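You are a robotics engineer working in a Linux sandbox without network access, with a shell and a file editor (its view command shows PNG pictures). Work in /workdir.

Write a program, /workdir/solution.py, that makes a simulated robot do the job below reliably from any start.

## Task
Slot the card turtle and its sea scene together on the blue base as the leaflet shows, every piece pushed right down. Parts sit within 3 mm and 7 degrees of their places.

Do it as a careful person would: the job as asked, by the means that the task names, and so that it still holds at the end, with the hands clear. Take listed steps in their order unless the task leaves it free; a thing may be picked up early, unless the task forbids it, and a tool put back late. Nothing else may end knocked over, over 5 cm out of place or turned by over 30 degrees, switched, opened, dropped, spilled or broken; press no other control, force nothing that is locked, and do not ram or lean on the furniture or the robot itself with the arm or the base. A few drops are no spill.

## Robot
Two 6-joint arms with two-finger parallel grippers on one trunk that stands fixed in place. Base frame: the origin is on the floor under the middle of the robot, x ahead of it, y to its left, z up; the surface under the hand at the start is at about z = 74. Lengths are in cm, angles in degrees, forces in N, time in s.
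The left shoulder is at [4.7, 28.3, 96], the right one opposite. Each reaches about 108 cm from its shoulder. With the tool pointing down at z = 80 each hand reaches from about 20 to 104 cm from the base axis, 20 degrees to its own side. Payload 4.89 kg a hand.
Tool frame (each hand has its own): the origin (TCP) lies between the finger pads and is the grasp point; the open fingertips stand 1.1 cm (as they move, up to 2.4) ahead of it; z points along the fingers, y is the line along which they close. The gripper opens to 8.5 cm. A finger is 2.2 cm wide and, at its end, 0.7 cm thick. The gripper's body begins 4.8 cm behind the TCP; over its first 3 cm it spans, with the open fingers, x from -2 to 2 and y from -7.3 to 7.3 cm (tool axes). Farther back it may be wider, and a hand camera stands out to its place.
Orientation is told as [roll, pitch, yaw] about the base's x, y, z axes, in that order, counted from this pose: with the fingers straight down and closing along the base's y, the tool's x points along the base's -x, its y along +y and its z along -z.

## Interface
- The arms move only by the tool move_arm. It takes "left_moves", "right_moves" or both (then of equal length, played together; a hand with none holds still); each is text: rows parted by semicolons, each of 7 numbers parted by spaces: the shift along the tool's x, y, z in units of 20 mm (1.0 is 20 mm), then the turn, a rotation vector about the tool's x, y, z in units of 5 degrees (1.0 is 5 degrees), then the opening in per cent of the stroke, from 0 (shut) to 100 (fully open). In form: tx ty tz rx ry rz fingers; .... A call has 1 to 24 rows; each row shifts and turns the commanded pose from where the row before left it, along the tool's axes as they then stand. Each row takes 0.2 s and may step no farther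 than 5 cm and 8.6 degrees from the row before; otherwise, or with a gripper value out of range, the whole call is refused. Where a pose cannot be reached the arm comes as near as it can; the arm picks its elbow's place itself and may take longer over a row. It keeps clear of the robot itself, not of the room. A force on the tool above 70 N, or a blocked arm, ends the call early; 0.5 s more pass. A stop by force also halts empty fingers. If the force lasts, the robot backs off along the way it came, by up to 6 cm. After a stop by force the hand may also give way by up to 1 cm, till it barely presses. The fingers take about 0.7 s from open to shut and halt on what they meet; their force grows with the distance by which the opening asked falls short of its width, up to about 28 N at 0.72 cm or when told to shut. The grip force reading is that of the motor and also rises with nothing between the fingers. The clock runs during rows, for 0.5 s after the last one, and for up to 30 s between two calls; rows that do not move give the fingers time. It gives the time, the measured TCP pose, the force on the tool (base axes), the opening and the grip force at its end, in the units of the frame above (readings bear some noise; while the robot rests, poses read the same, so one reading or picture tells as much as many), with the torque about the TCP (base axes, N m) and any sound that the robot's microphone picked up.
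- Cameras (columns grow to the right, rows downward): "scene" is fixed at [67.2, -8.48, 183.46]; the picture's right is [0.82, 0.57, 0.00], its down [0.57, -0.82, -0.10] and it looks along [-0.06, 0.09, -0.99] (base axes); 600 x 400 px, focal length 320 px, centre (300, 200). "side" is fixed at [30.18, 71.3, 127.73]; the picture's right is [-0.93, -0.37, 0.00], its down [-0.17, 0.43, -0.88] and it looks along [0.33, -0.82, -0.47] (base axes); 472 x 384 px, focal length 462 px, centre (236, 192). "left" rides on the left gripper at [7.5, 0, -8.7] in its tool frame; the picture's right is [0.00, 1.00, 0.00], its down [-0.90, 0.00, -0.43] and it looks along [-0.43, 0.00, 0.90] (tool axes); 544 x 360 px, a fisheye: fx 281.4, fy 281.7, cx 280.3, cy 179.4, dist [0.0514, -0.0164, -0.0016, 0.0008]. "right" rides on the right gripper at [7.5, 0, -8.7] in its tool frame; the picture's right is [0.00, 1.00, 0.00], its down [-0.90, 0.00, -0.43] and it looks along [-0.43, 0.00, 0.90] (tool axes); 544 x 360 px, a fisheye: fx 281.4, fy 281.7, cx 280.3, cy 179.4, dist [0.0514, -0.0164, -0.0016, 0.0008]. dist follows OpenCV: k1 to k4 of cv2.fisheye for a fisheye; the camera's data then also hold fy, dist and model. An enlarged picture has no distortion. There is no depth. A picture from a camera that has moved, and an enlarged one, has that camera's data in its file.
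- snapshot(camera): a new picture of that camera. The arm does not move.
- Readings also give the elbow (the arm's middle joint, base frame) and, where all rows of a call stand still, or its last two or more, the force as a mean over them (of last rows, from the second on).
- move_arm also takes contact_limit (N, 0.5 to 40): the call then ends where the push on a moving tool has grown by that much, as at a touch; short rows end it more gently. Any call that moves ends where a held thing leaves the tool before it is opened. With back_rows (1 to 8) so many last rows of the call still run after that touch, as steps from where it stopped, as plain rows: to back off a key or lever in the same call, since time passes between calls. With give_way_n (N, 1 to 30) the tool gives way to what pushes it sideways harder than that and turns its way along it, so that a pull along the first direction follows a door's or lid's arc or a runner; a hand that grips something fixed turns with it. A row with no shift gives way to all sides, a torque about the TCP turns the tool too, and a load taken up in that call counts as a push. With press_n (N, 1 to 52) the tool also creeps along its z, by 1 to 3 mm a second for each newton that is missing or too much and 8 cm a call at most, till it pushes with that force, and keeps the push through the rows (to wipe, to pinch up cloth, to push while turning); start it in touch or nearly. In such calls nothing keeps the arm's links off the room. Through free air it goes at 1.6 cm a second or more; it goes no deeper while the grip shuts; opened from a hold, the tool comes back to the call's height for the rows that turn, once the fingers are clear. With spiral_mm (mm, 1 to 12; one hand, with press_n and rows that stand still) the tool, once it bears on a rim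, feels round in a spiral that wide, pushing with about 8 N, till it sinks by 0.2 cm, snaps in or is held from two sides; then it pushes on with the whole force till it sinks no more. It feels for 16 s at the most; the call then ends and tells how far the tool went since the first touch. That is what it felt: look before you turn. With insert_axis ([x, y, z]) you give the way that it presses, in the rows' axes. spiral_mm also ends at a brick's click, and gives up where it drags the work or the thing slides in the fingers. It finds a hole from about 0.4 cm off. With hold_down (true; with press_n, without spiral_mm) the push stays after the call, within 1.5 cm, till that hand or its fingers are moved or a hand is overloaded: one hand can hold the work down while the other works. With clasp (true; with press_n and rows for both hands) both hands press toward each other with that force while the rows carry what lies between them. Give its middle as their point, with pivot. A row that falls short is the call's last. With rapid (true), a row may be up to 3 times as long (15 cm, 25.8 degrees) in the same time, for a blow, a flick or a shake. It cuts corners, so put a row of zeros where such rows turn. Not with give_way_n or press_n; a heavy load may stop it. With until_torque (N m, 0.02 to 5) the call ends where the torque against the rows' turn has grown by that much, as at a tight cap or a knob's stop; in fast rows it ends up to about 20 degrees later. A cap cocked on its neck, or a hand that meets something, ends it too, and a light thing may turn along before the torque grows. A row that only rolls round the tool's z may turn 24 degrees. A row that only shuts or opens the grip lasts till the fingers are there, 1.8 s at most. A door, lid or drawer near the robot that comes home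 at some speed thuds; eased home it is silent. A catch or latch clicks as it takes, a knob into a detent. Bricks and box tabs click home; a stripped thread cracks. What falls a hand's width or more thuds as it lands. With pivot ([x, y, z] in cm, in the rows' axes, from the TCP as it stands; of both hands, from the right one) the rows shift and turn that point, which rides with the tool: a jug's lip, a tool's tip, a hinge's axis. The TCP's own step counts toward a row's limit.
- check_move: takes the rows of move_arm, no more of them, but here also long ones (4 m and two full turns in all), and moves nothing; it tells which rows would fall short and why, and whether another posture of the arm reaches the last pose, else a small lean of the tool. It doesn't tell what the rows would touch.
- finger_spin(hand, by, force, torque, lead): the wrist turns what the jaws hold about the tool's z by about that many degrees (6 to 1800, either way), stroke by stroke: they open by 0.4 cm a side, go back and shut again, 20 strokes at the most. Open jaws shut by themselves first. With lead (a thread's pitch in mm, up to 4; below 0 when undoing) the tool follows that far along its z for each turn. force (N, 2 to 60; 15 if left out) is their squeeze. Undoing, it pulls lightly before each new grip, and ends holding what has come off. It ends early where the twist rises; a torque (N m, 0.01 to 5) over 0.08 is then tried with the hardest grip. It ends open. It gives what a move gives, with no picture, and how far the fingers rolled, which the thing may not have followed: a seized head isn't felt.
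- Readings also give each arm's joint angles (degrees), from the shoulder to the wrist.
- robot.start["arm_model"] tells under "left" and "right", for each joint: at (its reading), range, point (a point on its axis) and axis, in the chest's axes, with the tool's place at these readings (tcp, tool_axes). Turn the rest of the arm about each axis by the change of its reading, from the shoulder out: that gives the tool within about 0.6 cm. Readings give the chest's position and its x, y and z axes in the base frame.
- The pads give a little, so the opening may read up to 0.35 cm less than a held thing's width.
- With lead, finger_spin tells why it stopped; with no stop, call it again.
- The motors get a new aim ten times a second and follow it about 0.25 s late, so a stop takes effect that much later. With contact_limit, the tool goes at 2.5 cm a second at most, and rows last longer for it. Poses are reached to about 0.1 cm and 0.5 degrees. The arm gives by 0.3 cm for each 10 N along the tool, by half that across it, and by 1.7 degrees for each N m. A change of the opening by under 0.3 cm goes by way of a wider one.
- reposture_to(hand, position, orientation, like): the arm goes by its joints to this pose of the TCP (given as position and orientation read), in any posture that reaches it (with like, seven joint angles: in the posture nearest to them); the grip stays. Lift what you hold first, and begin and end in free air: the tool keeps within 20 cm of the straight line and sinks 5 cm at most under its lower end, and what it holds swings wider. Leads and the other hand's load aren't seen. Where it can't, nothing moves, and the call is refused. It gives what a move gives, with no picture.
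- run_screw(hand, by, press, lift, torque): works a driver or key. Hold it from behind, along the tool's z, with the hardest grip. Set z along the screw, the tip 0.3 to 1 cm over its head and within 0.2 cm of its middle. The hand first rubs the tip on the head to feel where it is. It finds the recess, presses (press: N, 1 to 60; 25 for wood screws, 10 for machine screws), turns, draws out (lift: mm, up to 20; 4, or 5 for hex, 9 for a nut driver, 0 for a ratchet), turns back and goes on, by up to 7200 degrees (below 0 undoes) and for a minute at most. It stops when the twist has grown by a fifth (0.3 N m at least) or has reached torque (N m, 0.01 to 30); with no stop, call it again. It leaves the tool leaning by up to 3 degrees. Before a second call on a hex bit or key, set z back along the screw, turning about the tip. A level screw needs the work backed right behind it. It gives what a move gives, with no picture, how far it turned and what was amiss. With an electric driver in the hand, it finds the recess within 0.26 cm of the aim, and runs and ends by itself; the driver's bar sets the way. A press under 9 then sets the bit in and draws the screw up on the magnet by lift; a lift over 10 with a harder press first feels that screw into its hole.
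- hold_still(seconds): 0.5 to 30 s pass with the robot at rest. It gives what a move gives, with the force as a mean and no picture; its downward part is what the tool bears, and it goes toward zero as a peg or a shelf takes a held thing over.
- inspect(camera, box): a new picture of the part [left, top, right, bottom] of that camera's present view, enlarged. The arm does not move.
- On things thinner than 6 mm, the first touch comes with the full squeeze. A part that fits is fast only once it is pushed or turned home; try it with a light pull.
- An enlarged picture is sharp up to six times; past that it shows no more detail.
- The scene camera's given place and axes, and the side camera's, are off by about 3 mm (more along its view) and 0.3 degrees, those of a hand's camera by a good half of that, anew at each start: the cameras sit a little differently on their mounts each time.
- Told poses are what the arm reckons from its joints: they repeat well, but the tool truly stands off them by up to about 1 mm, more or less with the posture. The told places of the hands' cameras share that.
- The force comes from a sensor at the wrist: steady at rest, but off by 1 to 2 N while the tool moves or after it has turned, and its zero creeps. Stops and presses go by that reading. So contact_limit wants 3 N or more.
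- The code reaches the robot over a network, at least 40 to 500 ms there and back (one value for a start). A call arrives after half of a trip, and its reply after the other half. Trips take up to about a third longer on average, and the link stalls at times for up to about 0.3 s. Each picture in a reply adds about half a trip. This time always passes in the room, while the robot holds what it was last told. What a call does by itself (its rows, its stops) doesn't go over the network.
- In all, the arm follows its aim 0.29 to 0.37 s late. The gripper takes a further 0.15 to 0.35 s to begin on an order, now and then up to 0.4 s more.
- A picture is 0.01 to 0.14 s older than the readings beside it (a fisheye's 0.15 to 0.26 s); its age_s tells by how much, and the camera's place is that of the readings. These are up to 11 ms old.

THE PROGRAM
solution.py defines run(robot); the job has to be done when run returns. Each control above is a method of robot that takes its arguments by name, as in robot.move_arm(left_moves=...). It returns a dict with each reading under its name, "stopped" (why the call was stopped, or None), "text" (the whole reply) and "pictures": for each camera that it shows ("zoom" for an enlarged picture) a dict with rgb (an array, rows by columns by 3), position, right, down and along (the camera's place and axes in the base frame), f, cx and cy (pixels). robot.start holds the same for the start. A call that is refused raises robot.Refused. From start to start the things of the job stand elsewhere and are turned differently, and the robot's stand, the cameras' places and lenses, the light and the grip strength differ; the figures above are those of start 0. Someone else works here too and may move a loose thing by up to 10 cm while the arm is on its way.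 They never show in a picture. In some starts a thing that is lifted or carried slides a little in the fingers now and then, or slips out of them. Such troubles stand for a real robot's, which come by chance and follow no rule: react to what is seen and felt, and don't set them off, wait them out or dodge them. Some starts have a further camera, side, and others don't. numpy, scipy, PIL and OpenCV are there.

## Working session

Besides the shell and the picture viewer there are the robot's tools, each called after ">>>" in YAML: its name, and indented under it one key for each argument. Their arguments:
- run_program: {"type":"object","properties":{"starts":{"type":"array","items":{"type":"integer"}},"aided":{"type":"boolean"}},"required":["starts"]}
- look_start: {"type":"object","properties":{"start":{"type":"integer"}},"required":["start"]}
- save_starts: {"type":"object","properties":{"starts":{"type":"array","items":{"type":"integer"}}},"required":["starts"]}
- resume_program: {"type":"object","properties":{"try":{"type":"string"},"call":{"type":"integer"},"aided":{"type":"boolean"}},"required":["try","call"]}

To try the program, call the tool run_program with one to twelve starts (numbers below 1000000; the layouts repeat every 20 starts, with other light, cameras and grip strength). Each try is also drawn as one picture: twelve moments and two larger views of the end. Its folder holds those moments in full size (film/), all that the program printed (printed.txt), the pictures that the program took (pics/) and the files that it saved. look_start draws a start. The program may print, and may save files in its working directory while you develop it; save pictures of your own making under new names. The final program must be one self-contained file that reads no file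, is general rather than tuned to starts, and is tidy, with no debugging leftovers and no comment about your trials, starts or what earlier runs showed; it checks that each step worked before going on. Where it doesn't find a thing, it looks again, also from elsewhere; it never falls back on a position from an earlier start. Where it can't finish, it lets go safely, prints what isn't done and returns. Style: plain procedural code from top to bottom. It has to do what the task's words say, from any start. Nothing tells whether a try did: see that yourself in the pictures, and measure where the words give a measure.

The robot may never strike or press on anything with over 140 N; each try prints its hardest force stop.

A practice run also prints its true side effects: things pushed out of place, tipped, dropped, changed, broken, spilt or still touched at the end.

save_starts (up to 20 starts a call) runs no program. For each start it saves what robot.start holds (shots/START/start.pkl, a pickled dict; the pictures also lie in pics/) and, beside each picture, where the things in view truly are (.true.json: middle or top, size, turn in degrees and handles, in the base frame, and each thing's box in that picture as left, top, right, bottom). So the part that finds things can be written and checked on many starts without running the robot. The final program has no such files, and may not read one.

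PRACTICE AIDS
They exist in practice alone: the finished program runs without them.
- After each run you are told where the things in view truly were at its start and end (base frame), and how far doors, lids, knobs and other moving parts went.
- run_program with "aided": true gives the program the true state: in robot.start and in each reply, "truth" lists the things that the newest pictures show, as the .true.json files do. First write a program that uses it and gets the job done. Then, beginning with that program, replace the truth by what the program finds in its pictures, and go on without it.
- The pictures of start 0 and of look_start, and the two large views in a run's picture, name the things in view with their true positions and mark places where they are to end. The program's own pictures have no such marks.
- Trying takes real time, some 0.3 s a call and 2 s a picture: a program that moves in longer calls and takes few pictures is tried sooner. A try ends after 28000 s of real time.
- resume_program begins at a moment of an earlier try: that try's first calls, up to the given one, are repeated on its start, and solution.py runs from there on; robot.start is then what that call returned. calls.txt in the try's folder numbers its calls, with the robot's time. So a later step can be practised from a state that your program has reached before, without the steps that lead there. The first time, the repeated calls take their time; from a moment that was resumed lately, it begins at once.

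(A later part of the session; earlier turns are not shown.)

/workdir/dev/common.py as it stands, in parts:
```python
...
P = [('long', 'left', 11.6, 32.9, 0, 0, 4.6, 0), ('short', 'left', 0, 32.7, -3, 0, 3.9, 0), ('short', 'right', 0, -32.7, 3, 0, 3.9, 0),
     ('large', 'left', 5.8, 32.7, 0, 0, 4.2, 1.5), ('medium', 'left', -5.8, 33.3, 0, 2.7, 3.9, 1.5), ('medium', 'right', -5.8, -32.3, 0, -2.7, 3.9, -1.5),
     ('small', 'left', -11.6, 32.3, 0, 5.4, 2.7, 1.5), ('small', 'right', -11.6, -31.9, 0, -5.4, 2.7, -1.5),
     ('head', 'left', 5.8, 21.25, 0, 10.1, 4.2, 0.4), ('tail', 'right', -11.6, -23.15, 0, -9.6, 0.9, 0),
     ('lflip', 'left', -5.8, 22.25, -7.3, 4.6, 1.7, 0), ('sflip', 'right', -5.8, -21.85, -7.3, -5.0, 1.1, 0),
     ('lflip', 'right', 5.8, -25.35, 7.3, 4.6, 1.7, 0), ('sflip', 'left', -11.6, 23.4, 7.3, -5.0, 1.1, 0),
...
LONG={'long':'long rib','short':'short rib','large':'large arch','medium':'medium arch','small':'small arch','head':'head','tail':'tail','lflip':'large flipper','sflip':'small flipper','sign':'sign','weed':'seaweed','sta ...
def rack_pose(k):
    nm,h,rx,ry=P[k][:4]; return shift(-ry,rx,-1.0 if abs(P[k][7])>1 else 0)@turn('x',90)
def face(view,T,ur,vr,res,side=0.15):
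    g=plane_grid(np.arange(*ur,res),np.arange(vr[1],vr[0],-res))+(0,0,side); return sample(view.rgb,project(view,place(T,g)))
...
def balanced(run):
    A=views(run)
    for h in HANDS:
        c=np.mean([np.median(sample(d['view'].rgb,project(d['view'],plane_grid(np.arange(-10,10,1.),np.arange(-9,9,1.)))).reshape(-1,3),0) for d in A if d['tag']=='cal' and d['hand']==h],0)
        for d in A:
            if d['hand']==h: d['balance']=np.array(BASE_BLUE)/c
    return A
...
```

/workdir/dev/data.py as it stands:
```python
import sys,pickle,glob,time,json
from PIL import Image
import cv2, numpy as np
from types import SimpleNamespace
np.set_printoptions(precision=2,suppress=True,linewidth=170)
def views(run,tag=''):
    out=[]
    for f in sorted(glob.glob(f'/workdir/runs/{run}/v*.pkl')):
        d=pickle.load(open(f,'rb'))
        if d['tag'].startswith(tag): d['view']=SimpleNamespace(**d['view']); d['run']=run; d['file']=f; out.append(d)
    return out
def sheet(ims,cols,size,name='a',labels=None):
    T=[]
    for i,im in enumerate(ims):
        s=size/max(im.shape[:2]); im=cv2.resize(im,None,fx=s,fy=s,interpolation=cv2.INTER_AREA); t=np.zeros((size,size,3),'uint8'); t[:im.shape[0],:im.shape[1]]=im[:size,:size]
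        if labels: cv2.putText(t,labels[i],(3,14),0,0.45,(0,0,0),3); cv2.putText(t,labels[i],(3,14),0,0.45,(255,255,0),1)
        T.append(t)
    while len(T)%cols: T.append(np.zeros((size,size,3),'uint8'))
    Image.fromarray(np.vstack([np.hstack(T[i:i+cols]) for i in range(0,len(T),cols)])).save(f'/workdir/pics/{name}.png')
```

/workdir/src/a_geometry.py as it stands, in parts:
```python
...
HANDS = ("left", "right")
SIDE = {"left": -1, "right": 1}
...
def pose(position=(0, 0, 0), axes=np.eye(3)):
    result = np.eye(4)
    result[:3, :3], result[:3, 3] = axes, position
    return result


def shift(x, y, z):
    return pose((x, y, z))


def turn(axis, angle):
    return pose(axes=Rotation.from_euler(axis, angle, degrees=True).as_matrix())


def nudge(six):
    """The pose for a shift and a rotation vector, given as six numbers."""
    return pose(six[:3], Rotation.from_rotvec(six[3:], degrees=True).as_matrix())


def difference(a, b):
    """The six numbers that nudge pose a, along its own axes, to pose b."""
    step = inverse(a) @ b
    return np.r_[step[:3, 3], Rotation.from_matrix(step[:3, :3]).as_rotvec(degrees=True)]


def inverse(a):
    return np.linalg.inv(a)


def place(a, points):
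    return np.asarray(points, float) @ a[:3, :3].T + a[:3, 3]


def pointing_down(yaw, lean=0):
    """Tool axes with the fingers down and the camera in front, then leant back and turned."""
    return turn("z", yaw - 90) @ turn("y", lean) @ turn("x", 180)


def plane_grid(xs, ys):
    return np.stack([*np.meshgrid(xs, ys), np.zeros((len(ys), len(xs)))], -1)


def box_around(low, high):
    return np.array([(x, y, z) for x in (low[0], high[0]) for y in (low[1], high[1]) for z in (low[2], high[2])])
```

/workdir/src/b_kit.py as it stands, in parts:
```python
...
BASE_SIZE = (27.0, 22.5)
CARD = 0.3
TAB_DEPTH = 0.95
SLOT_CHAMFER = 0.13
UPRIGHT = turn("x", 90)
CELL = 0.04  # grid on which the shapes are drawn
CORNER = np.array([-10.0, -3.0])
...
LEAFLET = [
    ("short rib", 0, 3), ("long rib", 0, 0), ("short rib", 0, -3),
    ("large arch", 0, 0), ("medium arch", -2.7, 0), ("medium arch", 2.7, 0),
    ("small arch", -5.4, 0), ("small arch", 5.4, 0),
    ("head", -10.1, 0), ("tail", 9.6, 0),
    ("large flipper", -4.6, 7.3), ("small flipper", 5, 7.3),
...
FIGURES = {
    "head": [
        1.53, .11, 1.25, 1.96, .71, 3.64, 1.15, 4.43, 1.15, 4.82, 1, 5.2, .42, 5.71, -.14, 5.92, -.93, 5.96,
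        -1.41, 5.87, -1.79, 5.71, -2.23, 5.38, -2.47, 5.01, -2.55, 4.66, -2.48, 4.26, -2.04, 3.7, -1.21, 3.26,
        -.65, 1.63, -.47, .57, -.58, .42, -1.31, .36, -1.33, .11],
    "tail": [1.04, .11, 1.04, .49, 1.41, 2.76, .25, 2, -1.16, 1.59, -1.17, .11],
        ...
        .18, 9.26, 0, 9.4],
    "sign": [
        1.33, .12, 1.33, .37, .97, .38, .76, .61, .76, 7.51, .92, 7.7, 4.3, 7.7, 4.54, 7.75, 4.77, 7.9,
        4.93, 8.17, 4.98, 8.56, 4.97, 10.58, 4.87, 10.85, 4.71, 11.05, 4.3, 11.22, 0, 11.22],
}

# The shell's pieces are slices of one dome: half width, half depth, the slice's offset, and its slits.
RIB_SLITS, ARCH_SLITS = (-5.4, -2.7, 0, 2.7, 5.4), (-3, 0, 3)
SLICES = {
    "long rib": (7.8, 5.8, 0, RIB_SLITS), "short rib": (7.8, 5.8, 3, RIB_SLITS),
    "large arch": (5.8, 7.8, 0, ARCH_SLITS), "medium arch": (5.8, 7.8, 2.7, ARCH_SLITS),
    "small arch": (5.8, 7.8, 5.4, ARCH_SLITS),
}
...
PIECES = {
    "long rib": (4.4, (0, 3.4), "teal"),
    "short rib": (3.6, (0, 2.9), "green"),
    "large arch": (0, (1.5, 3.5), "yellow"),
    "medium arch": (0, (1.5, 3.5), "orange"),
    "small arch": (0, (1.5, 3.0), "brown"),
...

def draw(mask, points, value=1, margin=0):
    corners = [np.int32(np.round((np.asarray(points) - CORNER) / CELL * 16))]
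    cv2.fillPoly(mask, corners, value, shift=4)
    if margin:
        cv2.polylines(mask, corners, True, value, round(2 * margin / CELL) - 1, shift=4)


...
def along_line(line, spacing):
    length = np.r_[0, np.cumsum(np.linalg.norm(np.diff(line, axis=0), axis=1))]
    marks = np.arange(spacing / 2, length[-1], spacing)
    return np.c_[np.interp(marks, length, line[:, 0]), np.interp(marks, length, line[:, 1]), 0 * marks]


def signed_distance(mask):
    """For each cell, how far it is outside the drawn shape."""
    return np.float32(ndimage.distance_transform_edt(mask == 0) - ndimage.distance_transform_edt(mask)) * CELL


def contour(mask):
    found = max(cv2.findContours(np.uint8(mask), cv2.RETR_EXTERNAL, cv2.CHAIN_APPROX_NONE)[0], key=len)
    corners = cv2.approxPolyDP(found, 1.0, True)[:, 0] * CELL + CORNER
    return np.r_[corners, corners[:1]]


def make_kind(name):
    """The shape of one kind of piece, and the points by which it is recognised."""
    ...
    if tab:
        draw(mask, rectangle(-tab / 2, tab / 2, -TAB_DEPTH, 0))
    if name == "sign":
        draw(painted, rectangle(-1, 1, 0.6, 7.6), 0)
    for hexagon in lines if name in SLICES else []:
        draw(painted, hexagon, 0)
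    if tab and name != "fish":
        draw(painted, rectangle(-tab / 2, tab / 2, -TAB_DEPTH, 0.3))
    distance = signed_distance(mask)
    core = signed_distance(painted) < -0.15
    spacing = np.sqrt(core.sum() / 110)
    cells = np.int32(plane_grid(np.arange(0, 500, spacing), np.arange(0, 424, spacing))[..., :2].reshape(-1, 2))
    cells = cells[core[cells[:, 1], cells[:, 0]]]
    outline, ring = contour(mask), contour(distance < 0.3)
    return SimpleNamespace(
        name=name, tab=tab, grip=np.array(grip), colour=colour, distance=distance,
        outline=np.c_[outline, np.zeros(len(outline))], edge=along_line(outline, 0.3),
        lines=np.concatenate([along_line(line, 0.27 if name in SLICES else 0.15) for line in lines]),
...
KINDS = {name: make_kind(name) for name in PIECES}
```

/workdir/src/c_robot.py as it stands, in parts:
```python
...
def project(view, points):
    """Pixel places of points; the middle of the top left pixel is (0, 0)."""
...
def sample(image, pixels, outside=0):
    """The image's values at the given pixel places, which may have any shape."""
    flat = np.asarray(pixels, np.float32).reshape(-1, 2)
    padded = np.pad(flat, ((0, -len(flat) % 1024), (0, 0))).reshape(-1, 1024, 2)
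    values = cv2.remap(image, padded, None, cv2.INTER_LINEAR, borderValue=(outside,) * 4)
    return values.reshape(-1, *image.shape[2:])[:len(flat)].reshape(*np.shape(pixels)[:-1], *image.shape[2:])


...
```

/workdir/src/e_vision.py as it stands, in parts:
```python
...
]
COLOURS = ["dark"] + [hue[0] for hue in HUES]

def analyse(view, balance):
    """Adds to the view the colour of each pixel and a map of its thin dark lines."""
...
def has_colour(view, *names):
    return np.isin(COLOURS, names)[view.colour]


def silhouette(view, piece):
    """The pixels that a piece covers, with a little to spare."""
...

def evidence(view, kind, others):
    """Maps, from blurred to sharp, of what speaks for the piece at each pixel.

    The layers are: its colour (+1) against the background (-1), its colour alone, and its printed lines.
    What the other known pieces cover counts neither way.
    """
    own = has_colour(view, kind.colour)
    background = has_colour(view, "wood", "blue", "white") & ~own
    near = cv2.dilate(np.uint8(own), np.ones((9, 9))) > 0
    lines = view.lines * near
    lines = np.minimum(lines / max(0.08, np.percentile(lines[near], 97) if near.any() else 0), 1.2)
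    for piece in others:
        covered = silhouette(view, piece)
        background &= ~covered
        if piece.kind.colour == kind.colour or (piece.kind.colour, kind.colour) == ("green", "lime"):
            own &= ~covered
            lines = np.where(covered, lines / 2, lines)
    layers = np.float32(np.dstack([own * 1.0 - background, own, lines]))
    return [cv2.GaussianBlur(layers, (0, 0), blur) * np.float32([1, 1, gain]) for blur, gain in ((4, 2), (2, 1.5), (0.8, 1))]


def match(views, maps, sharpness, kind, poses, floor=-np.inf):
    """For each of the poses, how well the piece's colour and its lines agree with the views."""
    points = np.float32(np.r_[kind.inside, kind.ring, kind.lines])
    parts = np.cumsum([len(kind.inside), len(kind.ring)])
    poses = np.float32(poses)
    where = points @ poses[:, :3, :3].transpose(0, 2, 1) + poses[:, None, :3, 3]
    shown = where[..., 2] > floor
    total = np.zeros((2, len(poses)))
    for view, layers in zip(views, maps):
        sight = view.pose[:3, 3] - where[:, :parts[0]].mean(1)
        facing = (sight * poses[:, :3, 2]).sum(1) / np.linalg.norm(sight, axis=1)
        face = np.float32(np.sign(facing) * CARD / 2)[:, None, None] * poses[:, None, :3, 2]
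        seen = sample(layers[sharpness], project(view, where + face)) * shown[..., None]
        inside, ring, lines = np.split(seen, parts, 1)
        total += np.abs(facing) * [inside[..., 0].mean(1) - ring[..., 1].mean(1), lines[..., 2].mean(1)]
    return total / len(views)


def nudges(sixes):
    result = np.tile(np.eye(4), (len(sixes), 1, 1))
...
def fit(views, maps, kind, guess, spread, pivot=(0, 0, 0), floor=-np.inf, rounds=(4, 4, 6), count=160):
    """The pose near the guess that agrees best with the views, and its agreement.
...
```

```bash
cd /workdir && cat > dev/t_avg.py <<'E'
exec(open('/workdir/dev/common.py').read())
acc={}; res=0.03
for s in (5,6,7,8,10):
    for d in balanced(f'011_start{s}'):
        t=d['tag'].split(); v=d['view']
        if t[0] not in('obs','look'): continue
        k=int(t[1]); nm,h,rx,ry,px,py,tip,off=P[k]; kind=KINDS[LONG[nm]]; T=rack_pose(k)@shift(0.05,0,0); analyse(v,d['balance'])
        if t[0]=='obs':
            T=d['tool'][h]@inverse(shift(-ry-off,rx,tip+2.4)@pointing_down(90*SIDE[h]))@T
            f=fit([v],[evidence(v,kind,[])],kind,T,(0.4,0.8,0,0,0,6),pivot=(-off,tip+1,0)); e=difference(T,f.pose)
            if np.abs(e[:2]).max()>0.3: continue
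            T=T@shift(e[0],e[1]+(0.19 if nm=='sign' else 0),0)
        lo,hi=kind.outline.min(0)-0.4,kind.outline.max(0)+0.4
        side=np.sign(place(inverse(T),v.pose[:3,3])[2])*0.15
        acc.setdefault((kind.name,t[0]),[]).append(face(v,T,(lo[0],hi[0]),(lo[1],hi[1]),res,side)*d['balance'])
ims=[]
for (name,tag),L in acc.items():
    if (tag=='look')!=(name=='sign') and name!='sign': continue
    if name in ('medium arch','large arch','long rib'): continue
    kind=KINDS[name]; lo,hi=kind.outline.min(0)-0.4,kind.outline.max(0)+0.4
    im=np.uint8(np.clip(np.mean(L,0),0,255)); z=2 if im.shape[0]<220 and im.shape[1]<230 else 1; im=cv2.resize(im,None,fx=z,fy=z,interpolation=cv2.INTER_CUBIC)
    px=lambda p:np.int32(((np.c_[p[:,0]-lo[0],hi[1]-p[:,1]]/res+0.5)*z-0.5)*16)
    cv2.polylines(im,[px(kind.outline)],True,(255,0,0),1,cv2.LINE_AA,4)
    for p in px(kind.lines): cv2.circle(im,tuple(map(int,p)),12,(255,0,255),-1,cv2.LINE_AA,4)
    ims.append(im)
pickle.dump(acc,open('dev/avg.pkl','wb')); sheet(ims,4,390)
E
python dev/t_avg.py
```

```text
(no output)
```

View /workdir/pics/a.png

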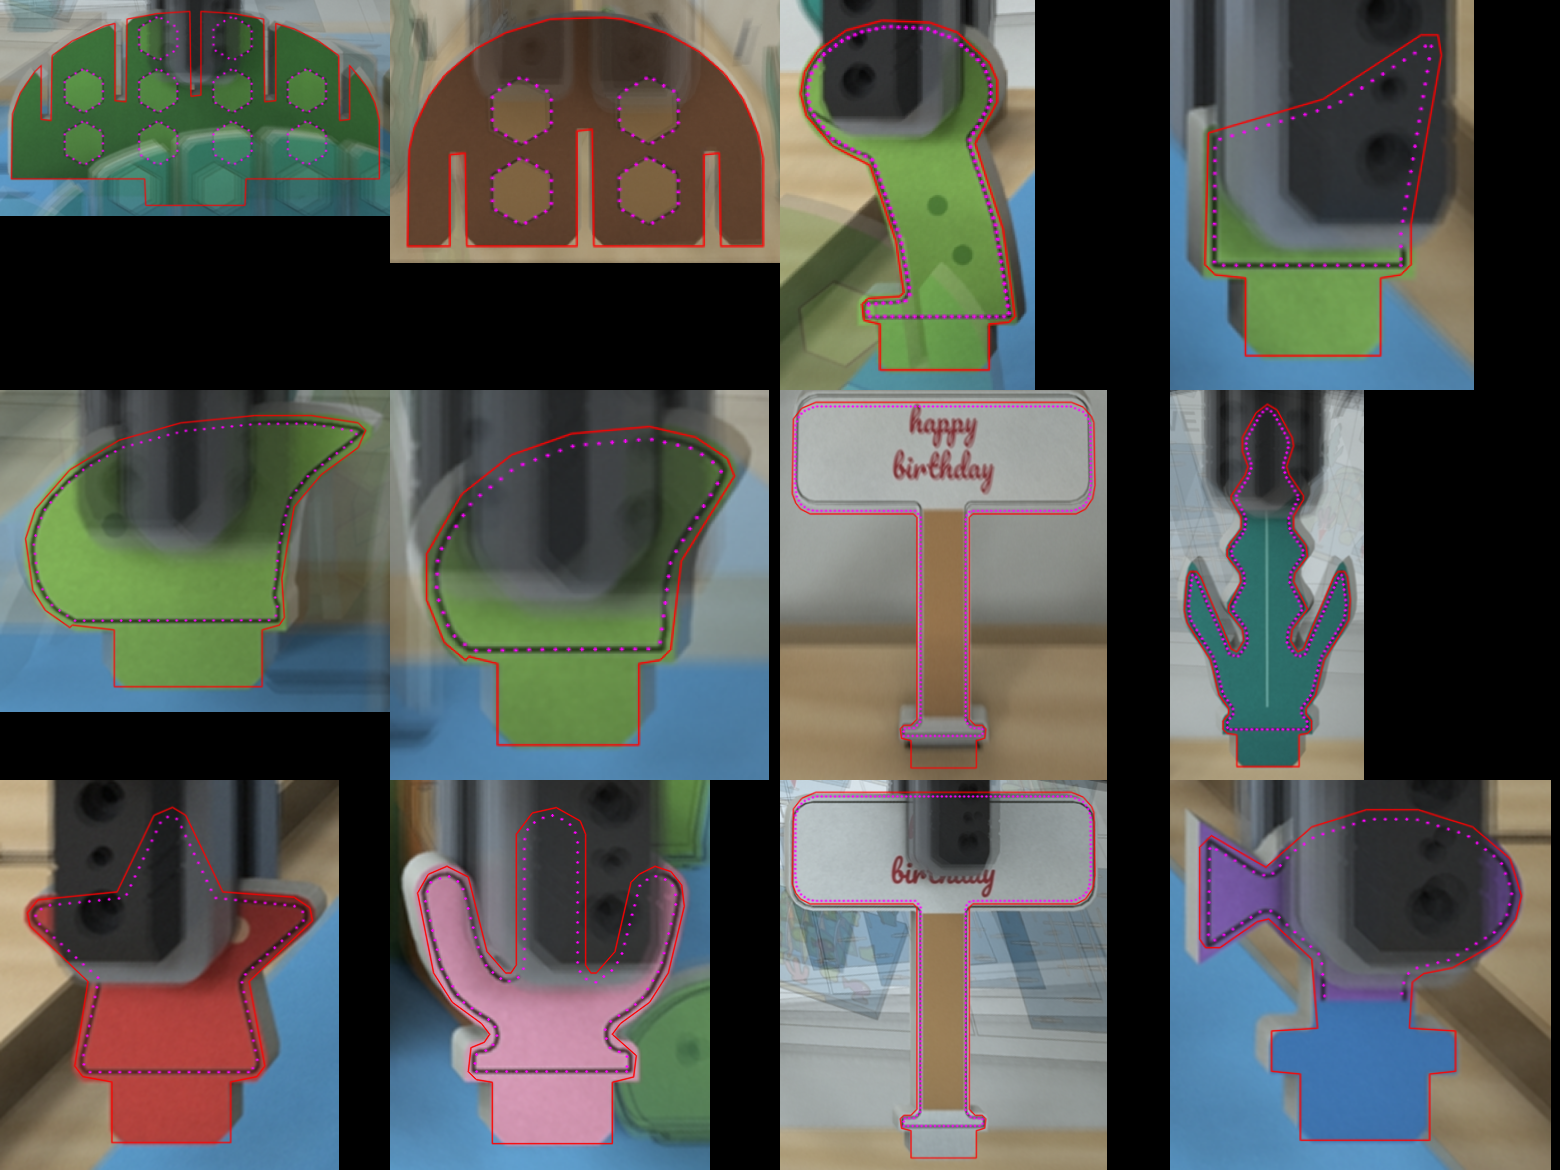

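```bash
cd /workdir && python - <<'E'
s=open('src/b_kit.py').read()
old=s[s.index('    "sign": [\n'):s.index('}\n\n# The shell')]
s=s.replace(old,'''    "sign": [
        1.33, .12, 1.33, .37, .97, .38, .76, .61, .76, 7.45, .92, 7.63, 4.26, 7.63, 4.5, 7.68, 4.72, 7.83,
        4.88, 8.1, 4.92, 8.5, 4.92, 10.46, 4.82, 10.73, 4.66, 10.93, 4.26, 11.1, 0, 11.1],
''')
old=s[s.index('    distance = signed_distance(mask)\n'):]
s=s.replace(old,'''    distance, core = signed_distance(mask), signed_distance(painted) < -0.15
    outline, inside = contour(mask), dots(core, CELL * np.sqrt(core.sum() / 110))
    ring = along_line(contour(distance < 0.3), 0.35)
    lines = np.concatenate([along_line(line, 0.27 if name in SLICES else 0.15) for line in lines])
    # The white sign is first picked out by its red writing.
    marks = (("red", "pink"), plane_grid((-1, 0, 1), (8.7, 10.3)).reshape(-1, 3)) if name == "sign" else ((colour,), inside)
    return SimpleNamespace(
        name=name, tab=tab, grip=grip, colour=colour, marks=marks, inside=inside, ring=ring, lines=lines,
        outline=outline, area=dots(mask, 0.2), cloud=np.r_[along_line(outline, 0.3), dots(distance < -0.4, 0.8)],
        middle=(outline.min(0) + outline.max(0)) / 2, symmetric=name in SLICES or FIGURES[name][-2] == 0)


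KINDS = {name: make_kind(name) for name in PIECES}
''')
s=s.replace('''    return np.r_[corners, corners[:1]]

''','''    return np.pad(np.r_[corners, corners[:1]], ((0, 0), (0, 1)))


def dots(mask, spacing):
    """Evenly spread points of a drawn shape."""
    cells = np.int32(plane_grid(*(np.arange(0, size - 1, spacing / CELL) for size in mask.shape[::-1])).reshape(-1, 3))
    return cells[mask[cells[:, 1], cells[:, 0]] > 0] * CELL + (*CORNER, 0)

''')
s=s.replace('''CARD = 0.3
''','''TABLE = -2.3
# What stands on the table, from low to high: the ranges of |x| and of |y| that it covers, and its top.
TRAY = [
    (0, 41.0, 0, 13.7, -1.15),  # the board under everything
    (9.5, 14.8, 7.4, 12.5, -0.3),  # the stops at the base's corners
    (0, 13.6, 0, 11.35, 0),  # the base
    (17.1, 41.0, 0, 13.7, 0),  # the racks
]
CARD = 0.3
''')
s=s.replace('''def draw(mask, points''','''def ground(points):
    """The height of the tray or the table under the points."""
    x, y = np.abs(points[..., 0]), np.abs(points[..., 1])
    height = np.full(x.shape, TABLE, np.float32)
    for x_from, x_to, y_from, y_to, top in TRAY:
        height[(x >= x_from) & (x < x_to) & (y >= y_from) & (y < y_to)] = top
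    return height


def draw(mask, points''')
open('src/b_kit.py','w').write(s)

s=open('src/e_vision.py').read()
s=s[:s.index('def evidence')]+'''def evidence(view, kind, others):
    """Adds to a copy of the view maps, from blurred to sharp, of what speaks for the piece at each pixel.

    The layers are: its colour (+1) against the background (-1), its colour alone, its printed lines, and
    where it could be seen at all. What the fingers and the other known pieces cover counts neither way.
    """
    own, marks = has_colour(view, kind.colour), has_colour(view, *kind.marks[0])
    background = has_colour(view, "wood", "blue", "white") & ~own
    visible = ~ndimage.binary_opening(has_colour(view, "dark"), iterations=3)
    near = cv2.dilate(np.uint8(own), np.ones((9, 9))) > 0
    lines = view.lines * near
    lines = np.minimum(lines / max(0.08, np.percentile(lines[near], 97) if near.any() else 0), 1.2)
    for piece in others:
        covered = silhouette(view, piece)
        background &= ~covered
        visible &= own | ~covered
        if piece.kind.colour in kind.marks[0] or (piece.kind.colour, kind.colour) == ("green", "lime"):
            marks &= ~covered
        if piece.kind.colour == kind.colour or (piece.kind.colour, kind.colour) == ("green", "lime"):
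            own &= ~covered
            lines = np.where(covered, lines / 2, lines)
    layers = np.float32(np.dstack([own * 1.0 - background, own, lines, visible]))
    maps = [cv2.GaussianBlur(layers, (0, 0), blur) * np.float32([1, 1, gain, 1]) for blur, gain in ((4, 2), (2, 1.5), (0.8, 1))]
    return SimpleNamespace(pose=view.pose, lens=view.lens, maps=maps, marks=cv2.GaussianBlur(np.float32(marks), (0, 0), 2))


def match(views, sharpness, kind, poses, stride=1):
    """For each of the poses: how well the piece's colour and its lines agree with the views, and how much shows."""
    groups = [points[::stride] for points in (kind.inside, kind.ring, kind.lines)]
    parts = np.cumsum([len(points) for points in groups[:2]])
    poses = np.float32(poses)
    where = np.float32(np.concatenate(groups)) @ poses[:, :3, :3].transpose(0, 2, 1) + poses[:, None, :3, 3]
    shown = where[..., 2] > ground(where) - 0.05
    total = np.zeros((3, len(poses)))
    for view in views:
        sight = view.pose[:3, 3] - where[:, :parts[0]].mean(1)
        facing = (sight * poses[:, :3, 2]).sum(1) / np.linalg.norm(sight, axis=1)
        face = np.float32(np.sign(facing) * CARD / 2)[:, None, None] * poses[:, None, :3, 2]
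        inside, ring, lines = np.split(sample(view.maps[sharpness], project(view, where + face)) * shown[..., None], parts, 1)
        total += np.abs(facing) * [inside[..., 0].mean(1) - ring[..., 1].mean(1), *lines[..., 2:].mean(1).T]
    return total / len(views)


def nudges(sixes):
    result = np.tile(np.eye(4), (len(sixes), 1, 1))
    result[:, :3, 3] = sixes[:, :3]
    result[:, :3, :3] = Rotation.from_rotvec(sixes[:, 3:], degrees=True).as_matrix()
    return result


def fit(views, kind, guess, spread, pivot=(0, 0, 0), rounds=(4, 4, 6), count=160):
    """The pose near the guess that agrees best with the views, its score, and whether it is surely the piece.

    The spread tells how far off the guess may be along and about the piece's own axes at the pivot.
    """
    random = np.random.default_rng(0)
    before, after = guess @ shift(*pivot), shift(*-np.asarray(pivot, float))
    mean, scatter = np.zeros(6), np.eye(6)
    for sharpness in np.repeat([0, 1, 2], rounds):
        tries = np.r_[[mean], random.multivariate_normal(mean, scatter, count)]
        colour, lines, _ = match(views, sharpness, kind, before @ nudges(tries * spread) @ after)
        best = tries[np.argsort(0.001 * (tries ** 2).sum(1) - colour - 1.5 * lines)[:count // 8]]
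        scatter = 0.25 * scatter + 0.75 * (best - mean).T @ (best - mean) / len(best)
        mean = best.mean(0)
    result = before @ nudge(mean * spread) @ after
    colour, lines, visible = match(views, 2, kind, result[None])[:, 0]
    clarity = lines / max(visible, 0.15)
    return SimpleNamespace(kind=kind, pose=result, score=colour + 1.5 * lines, colour=colour, clarity=clarity, visible=visible,
                           sure=clarity > 0.3 and colour > -0.05)


def best_fits(views, kind, poses, spread, count):
    """Fits from the most promising of many poses, the best first."""
    for stride, keep in ((6, 2000), (1, 300)):
        scores = np.concatenate([(1, 1.5, 0) @ match(views, 0, kind, part, stride) for part in np.array_split(poses, 12)])
        poses = poses[np.argsort(-scores)[:keep]]
    fits, corners = [], box_around(kind.outline.min(0), kind.outline.max(0))
    while len(fits) < count and len(poses):
        fits.append(fit(views, kind, poses[0], spread, kind.middle))
        for tried in (poses[0], fits[-1].pose):
            poses = poses[np.abs((poses - tried)[:, :3] @ np.c_[corners, np.ones(8)].T).max((1, 2)) > 1.5]
    return sorted(fits, key=lambda found: -found.score)


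def coloured_spots(views, low, high, count, random):
    """Random points between the corners low and high at which the views agree on the piece's colour."""
    spots = np.float32(random.uniform(low, high, (400000, 3)))
    spots = spots[spots[:, 2] > ground(spots)]
    votes = np.mean([sample(view.marks, project(view, spots)) for view in views], 0, dtype=float) ** 5 + 1e-12
    return spots[random.choice(len(spots), count, p=votes / votes.sum())]


def poses_at(spots, kind, poses, random):
    """The poses, each shifted so that some coloured point of the piece lies at its spot."""
    marks = random.choice(kind.marks[1], len(spots))
    poses[:, :3, 3] = spots - np.einsum("nij,nj->ni", poses[:, :3, :3], marks)
    return poses


def find_standing(views, kind, low, high):
    """Fits of a piece that stands in a slot of a rack, facing either way."""
    random = np.random.default_rng(0)
    poses = random.choice([UPRIGHT, turn("z", 180) @ UPRIGHT][:2 - kind.symmetric], 12000)
    poses = poses_at(coloured_spots(views, low, high, len(poses), random), kind, poses, random)
    poses[:, 2, 3] = 0 if kind.tab else -GROOVE_DEPTH
    return best_fits(views, kind, poses, (0.3, 0, 0.3, 0.7, 0.7, 0), 3)


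def find_fallen(views, kind, low, high, count=8):
    """The best fit of a piece that may stand, lean or lie in any way."""
    random = np.random.default_rng(0)
    poses = np.tile(np.eye(4), (90000, 1, 1))
    poses[:, :3, :3] = Rotation.random(len(poses), random).as_matrix()
    flat = np.c_[random.choice([0, 180], 15000), random.uniform(0, 360, 15000)]
    poses[:15000, :3, :3] = Rotation.from_euler("xz", flat, degrees=True).as_matrix()
    poses[15000:18000] = random.choice([turn("z", angle) @ UPRIGHT for angle in (0, 90, 180, 270)], 3000)
    poses = poses_at(coloured_spots(views, low, high, len(poses), random), kind, poses, random)
    found = best_fits(views, kind, poses, (0.4, 0.4, 0.4, 8, 8, 8), count)[0]
    return fit(views, kind, found.pose, (0.15, 0.15, 0.15, 3, 3, 3), kind.middle, rounds=(0, 3, 9))
'''
open('src/e_vision.py','w').write(s)
s=open('src/b_kit.py').read().replace('SLOT_CHAMFER =','GROOVE_DEPTH = 1.0  # the arches have no tabs and stand in grooves of the racks\nSLOT_CHAMFER =')
open('src/b_kit.py','w').write(s)
E
cat > dev/t_survey.py <<'E'
exec(open('/workdir/dev/common.py').read())
for s in map(int,sys.argv[1:]):
  A=balanced(f'011_start{s}')
  for h in HANDS:
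    t0=time.time(); V=[]
    for d in A:
        if d['tag']=='survey' and d['hand']==h: analyse(d['view'],d['balance']); V.append(d['view'])
    x=sorted([16*SIDE[h],42*SIDE[h]]); F=[]
    for kind in KINDS.values(): F+=find_standing([evidence(v,kind,[]) for v in V],kind,(x[0],-14,0),(x[1],14,12))
    F.sort(key=lambda f:-f.score); out=[]; ok=set()
    for f in F[:22]:
        k=min(range(20),key=lambda k:np.linalg.norm(rack_pose(k)[:2,3]-f.pose[:2,3])); e=difference(rack_pose(k),f.pose)
        good=LONG[P[k][0]]==f.kind.name and np.abs(e[:3]).max()<0.4 and np.abs(e[3:]).max()<5
        out.append('%s%s@%s %.2f/%.2f/%.2f'%('*' if good else '',f.kind.name[:9],P[k][0] if not good else '',f.score,f.colour,f.clarity))
    print(s,h,'%.0fs'%(time.time()-t0),', '.join(out))
E
python dev/t_survey.py 5 10
```

```text
5 left 9s *head@ 1.10/0.56/0.53, *seaweed@ 0.85/0.28/0.55, *starfish@ 0.84/0.40/0.51, tail@head 0.73/0.34/0.38, *large fli@ 0.66/0.32/0.59, *short rib@ 0.60/0.45/0.18, *large arc@ 0.59/0.36/0.29, tail@head 0.59/0.30/0.29, small fli@head 0.57/0.28/0.29, small fli@head 0.54/0.24/0.30, *long rib@ 0.49/0.33/0.19, *medium ar@ 0.40/0.27/0.27, large fli@head 0.32/0.22/0.10, large fli@head 0.30/0.20/0.09, sign@head 0.24/0.13/0.11, *small arc@ 0.21/0.16/0.14, sign@star 0.07/0.00/0.07, sign@star 0.06/0.01/0.07, coral@star 0.04/-0.02/0.08, fish@long -0.00/-0.00/0.00, fish@medium -0.00/-0.00/0.00, fish@large -0.01/-0.01/0.00
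5 right 9s *fish@ 0.99/0.50/0.56, *large fli@ 0.98/0.52/0.55, *seaweed@ 0.83/0.35/0.48, small fli@lflip 0.72/0.38/0.33, *coral@ 0.66/0.40/0.27, large fli@lflip 0.65/0.36/0.32, small fli@lflip 0.64/0.28/0.38, tail@lflip 0.62/0.28/0.33, tail@lflip 0.55/0.24/0.36, tail@lflip 0.53/0.37/0.17, fish@fish 0.52/0.33/0.23, *short rib@ 0.43/0.31/0.15, *medium ar@ 0.39/0.29/0.20, *sign@ 0.28/-0.02/0.48, *small arc@ 0.23/0.19/0.12, sign@coral 0.17/0.10/0.08, sign@coral 0.16/0.13/0.04, head@lflip 0.16/0.01/0.22, head@lflip 0.15/-0.07/0.26, starfish@medium 0.00/0.00/0.00, starfish@medium 0.00/0.00/0.00, starfish@short -0.00/-0.00/0.00
10 left 9s *head@ 1.10/0.56/0.54, *seaweed@ 0.90/0.34/0.55, *starfish@ 0.86/0.42/0.52, tail@head 0.73/0.35/0.37, *large fli@ 0.67/0.33/0.61, *short rib@ 0.61/0.45/0.19, tail@head 0.60/0.30/0.31, *large arc@ 0.60/0.37/0.30, small fli@head 0.57/0.28/0.29, small fli@head 0.56/0.25/0.32, *long rib@ 0.56/0.37/0.21, *medium ar@ 0.42/0.29/0.28, large fli@head 0.32/0.23/0.10, large fli@head 0.30/0.20/0.10, sign@weed 0.29/0.10/0.22, sign@head 0.25/0.11/0.14, *small arc@ 0.24/0.18/0.17, sign@star 0.11/0.04/0.08, coral@star 0.04/-0.02/0.07, fish@long -0.01/-0.01/0.00, coral@lflip -0.01/-0.01/0.00, fish@long -0.02/-0.02/0.00
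10 right 9s *fish@ 1.01/0.51/0.57, *large fli@ 0.98/0.52/0.56, *seaweed@ 0.78/0.33/0.51, small fli@lflip 0.76/0.44/0.30, *coral@ 0.69/0.41/0.28, small fli@lflip 0.65/0.30/0.34, large fli@lflip 0.65/0.35/0.34, tail@lflip 0.55/0.37/0.18, tail@lflip 0.54/0.22/0.32, *short rib@ 0.53/0.42/0.13, fish@fish 0.52/0.32/0.23, *medium ar@ 0.41/0.30/0.21, *sign@ 0.29/-0.06/0.49, *small arc@ 0.23/0.19/0.13, sign@coral 0.20/0.12/0.09, sign@coral 0.20/0.16/0.04, head@lflip 0.14/-0.06/0.26, head@lflip 0.14/-0.07/0.26, starfish@short -0.00/-0.00/0.00, starfish@medium -0.00/-0.00/0.00, starfish@short -0.00/-0.00/0.00, large arc@short -0.00/-0.00/0.00
```

```bash
cd /workdir && python - <<'E'
s=open('src/e_vision.py').read()
old=s[s.index('    clarity = lines'):s.index('def best_fits')]
s=s.replace(old,'''    score = colour + 1.5 * lines
    return SimpleNamespace(kind=kind, pose=result, score=score, quality=score / max(visible, 0.15), colour=colour, visible=visible)


''').replace('its score, and whether it is surely the piece.','with its score and the score for what shows of it.')
s+='''

def find_in_rack(views, wanted, known, low, high):
    """The wanted pieces that the views show standing between low and high; the clearest is taken first."""
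    wanted, found, best = list(wanted), [], {}
    while wanted:
        for name in sorted(set(wanted) - set(best)):
            best[name] = find_standing([evidence(view, KINDS[name], known + found) for view in views], KINDS[name], low, high)
        spots = [piece.pose[:3, 3] for piece in known + found]
        fits = [one for name in wanted for one in best[name]
                if one.quality > SURE and all(np.linalg.norm(one.pose[:3, 3] - spot) > 4 for spot in spots)]
        if not fits:
            break
        found.append(max(fits, key=lambda one: one.score))
        wanted.remove(found[-1].kind.name)
        best = {name: fits for name, fits in best.items() if found[-1].kind.colour not in KINDS[name].marks[0]}
    return found
'''
s=s.replace('COLOURS = ["dark"]','SURE = 0.55  # the least quality of a fit that counts as the piece\nCOLOURS = ["dark"]')
open('src/e_vision.py','w').write(s)
E
cat > dev/t_survey.py <<'E'
exec(open('/workdir/dev/common.py').read())
for s in map(int,sys.argv[1:]):
  A=balanced(f'011_start{s}'); wanted=[n for n,_,_ in LEAFLET]; known=[]
  for h in HANDS:
    t0=time.time(); V=[]
    for d in A:
        if d['tag']=='survey' and d['hand']==h: analyse(d['view'],d['balance']); V.append(d['view'])
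    x=sorted([17*SIDE[h],41*SIDE[h]]); F=find_in_rack(V,wanted,known,(x[0],-14,0),(x[1],14,12)); out=[]; known+=F
    for f in F:
        wanted.remove(f.kind.name)
        k=min(range(20),key=lambda k:np.linalg.norm(rack_pose(k)[:2,3]-f.pose[:2,3])); e=difference(rack_pose(k),f.pose)
        good=LONG[P[k][0]]==f.kind.name and np.abs(e[:3]).max()<0.4 and np.abs(e[3:]).max()<5
        out.append('%s %.2f/%.2f'%(P[k][0] if good else 'BAD '+f.kind.name+'@'+P[k][0]+str(e),f.score,f.quality))
    print(s,h,'%.0fs'%(time.time()-t0),', '.join(out))
  print('missing',wanted)
E
(python dev/t_survey.py 5 6 10 > /tmp/a & python dev/t_survey.py 7 8 > /tmp/b; wait; cat /tmp/a /tmp/b)
```

```text
5 left 24s head 1.10/1.63, weed 0.85/1.24, star 0.84/1.48, lflip 0.66/1.74, short 0.60/1.08, large 0.59/1.11, long 0.49/0.85, sflip 0.49/1.68, medium 0.40/1.26, small 0.21/0.94
5 right 10s fish 0.99/1.71, lflip 0.98/1.76, weed 0.83/1.25, coral 0.66/1.03, sflip 0.61/1.63, tail 0.49/1.72, short 0.43/0.79, medium 0.39/1.21, sign 0.28/0.67, small 0.23/1.05
missing []
6 left 23s head 1.14/1.69, star 0.88/1.54, weed 0.85/1.24, lflip 0.67/1.78, short 0.60/1.07, large 0.58/1.10, sflip 0.50/1.69, long 0.49/0.78, medium 0.43/1.31, small 0.23/1.03
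6 right 10s lflip 1.04/1.89, fish 0.98/1.68, weed 0.77/1.27, coral 0.73/1.11, sflip 0.64/1.70, tail 0.52/1.78, short 0.50/0.90, medium 0.42/1.29, sign 0.32/0.72, small 0.24/1.05
missing []
10 left 20s head 1.10/1.66, weed 0.90/1.31, star 0.86/1.53, lflip 0.67/1.78, short 0.61/1.09, large 0.60/1.16, long 0.56/0.96, sflip 0.48/1.62, medium 0.42/1.30, small 0.24/1.05
10 right 8s fish 1.01/1.71, lflip 0.98/1.77, weed 0.78/1.33, coral 0.69/1.04, sflip 0.62/1.64, short 0.53/0.94, tail 0.52/1.76, medium 0.41/1.23, sign 0.29/0.61, small 0.23/1.01
missing []
7 left 24s head 0.96/1.45, weed 0.85/1.24, star 0.78/1.40, lflip 0.62/1.63, large 0.52/1.00, short 0.50/0.90, sflip 0.45/1.53, long 0.44/0.77, medium 0.36/1.15, small 0.21/0.93
7 right 10s lflip 1.03/1.76, fish 1.01/1.71, weed 0.75/1.29, coral 0.72/1.08, sflip 0.62/1.65, short 0.53/0.95, tail 0.52/1.78, medium 0.43/1.29, sign 0.33/0.64, small 0.24/1.06
missing []
8 left 24s head 1.09/1.66, weed 0.88/1.27, star 0.85/1.50, lflip 0.65/1.71, large 0.58/1.12, short 0.57/1.01, long 0.52/0.88, sflip 0.48/1.63, medium 0.42/1.26, small 0.24/1.06
8 right 10s fish 0.97/1.67, lflip 0.95/1.76, weed 0.80/1.35, coral 0.72/1.11, sflip 0.61/1.61, short 0.56/1.01, tail 0.51/1.75, medium 0.40/1.23, sign 0.31/0.68, small 0.22/1.01
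missing []
```

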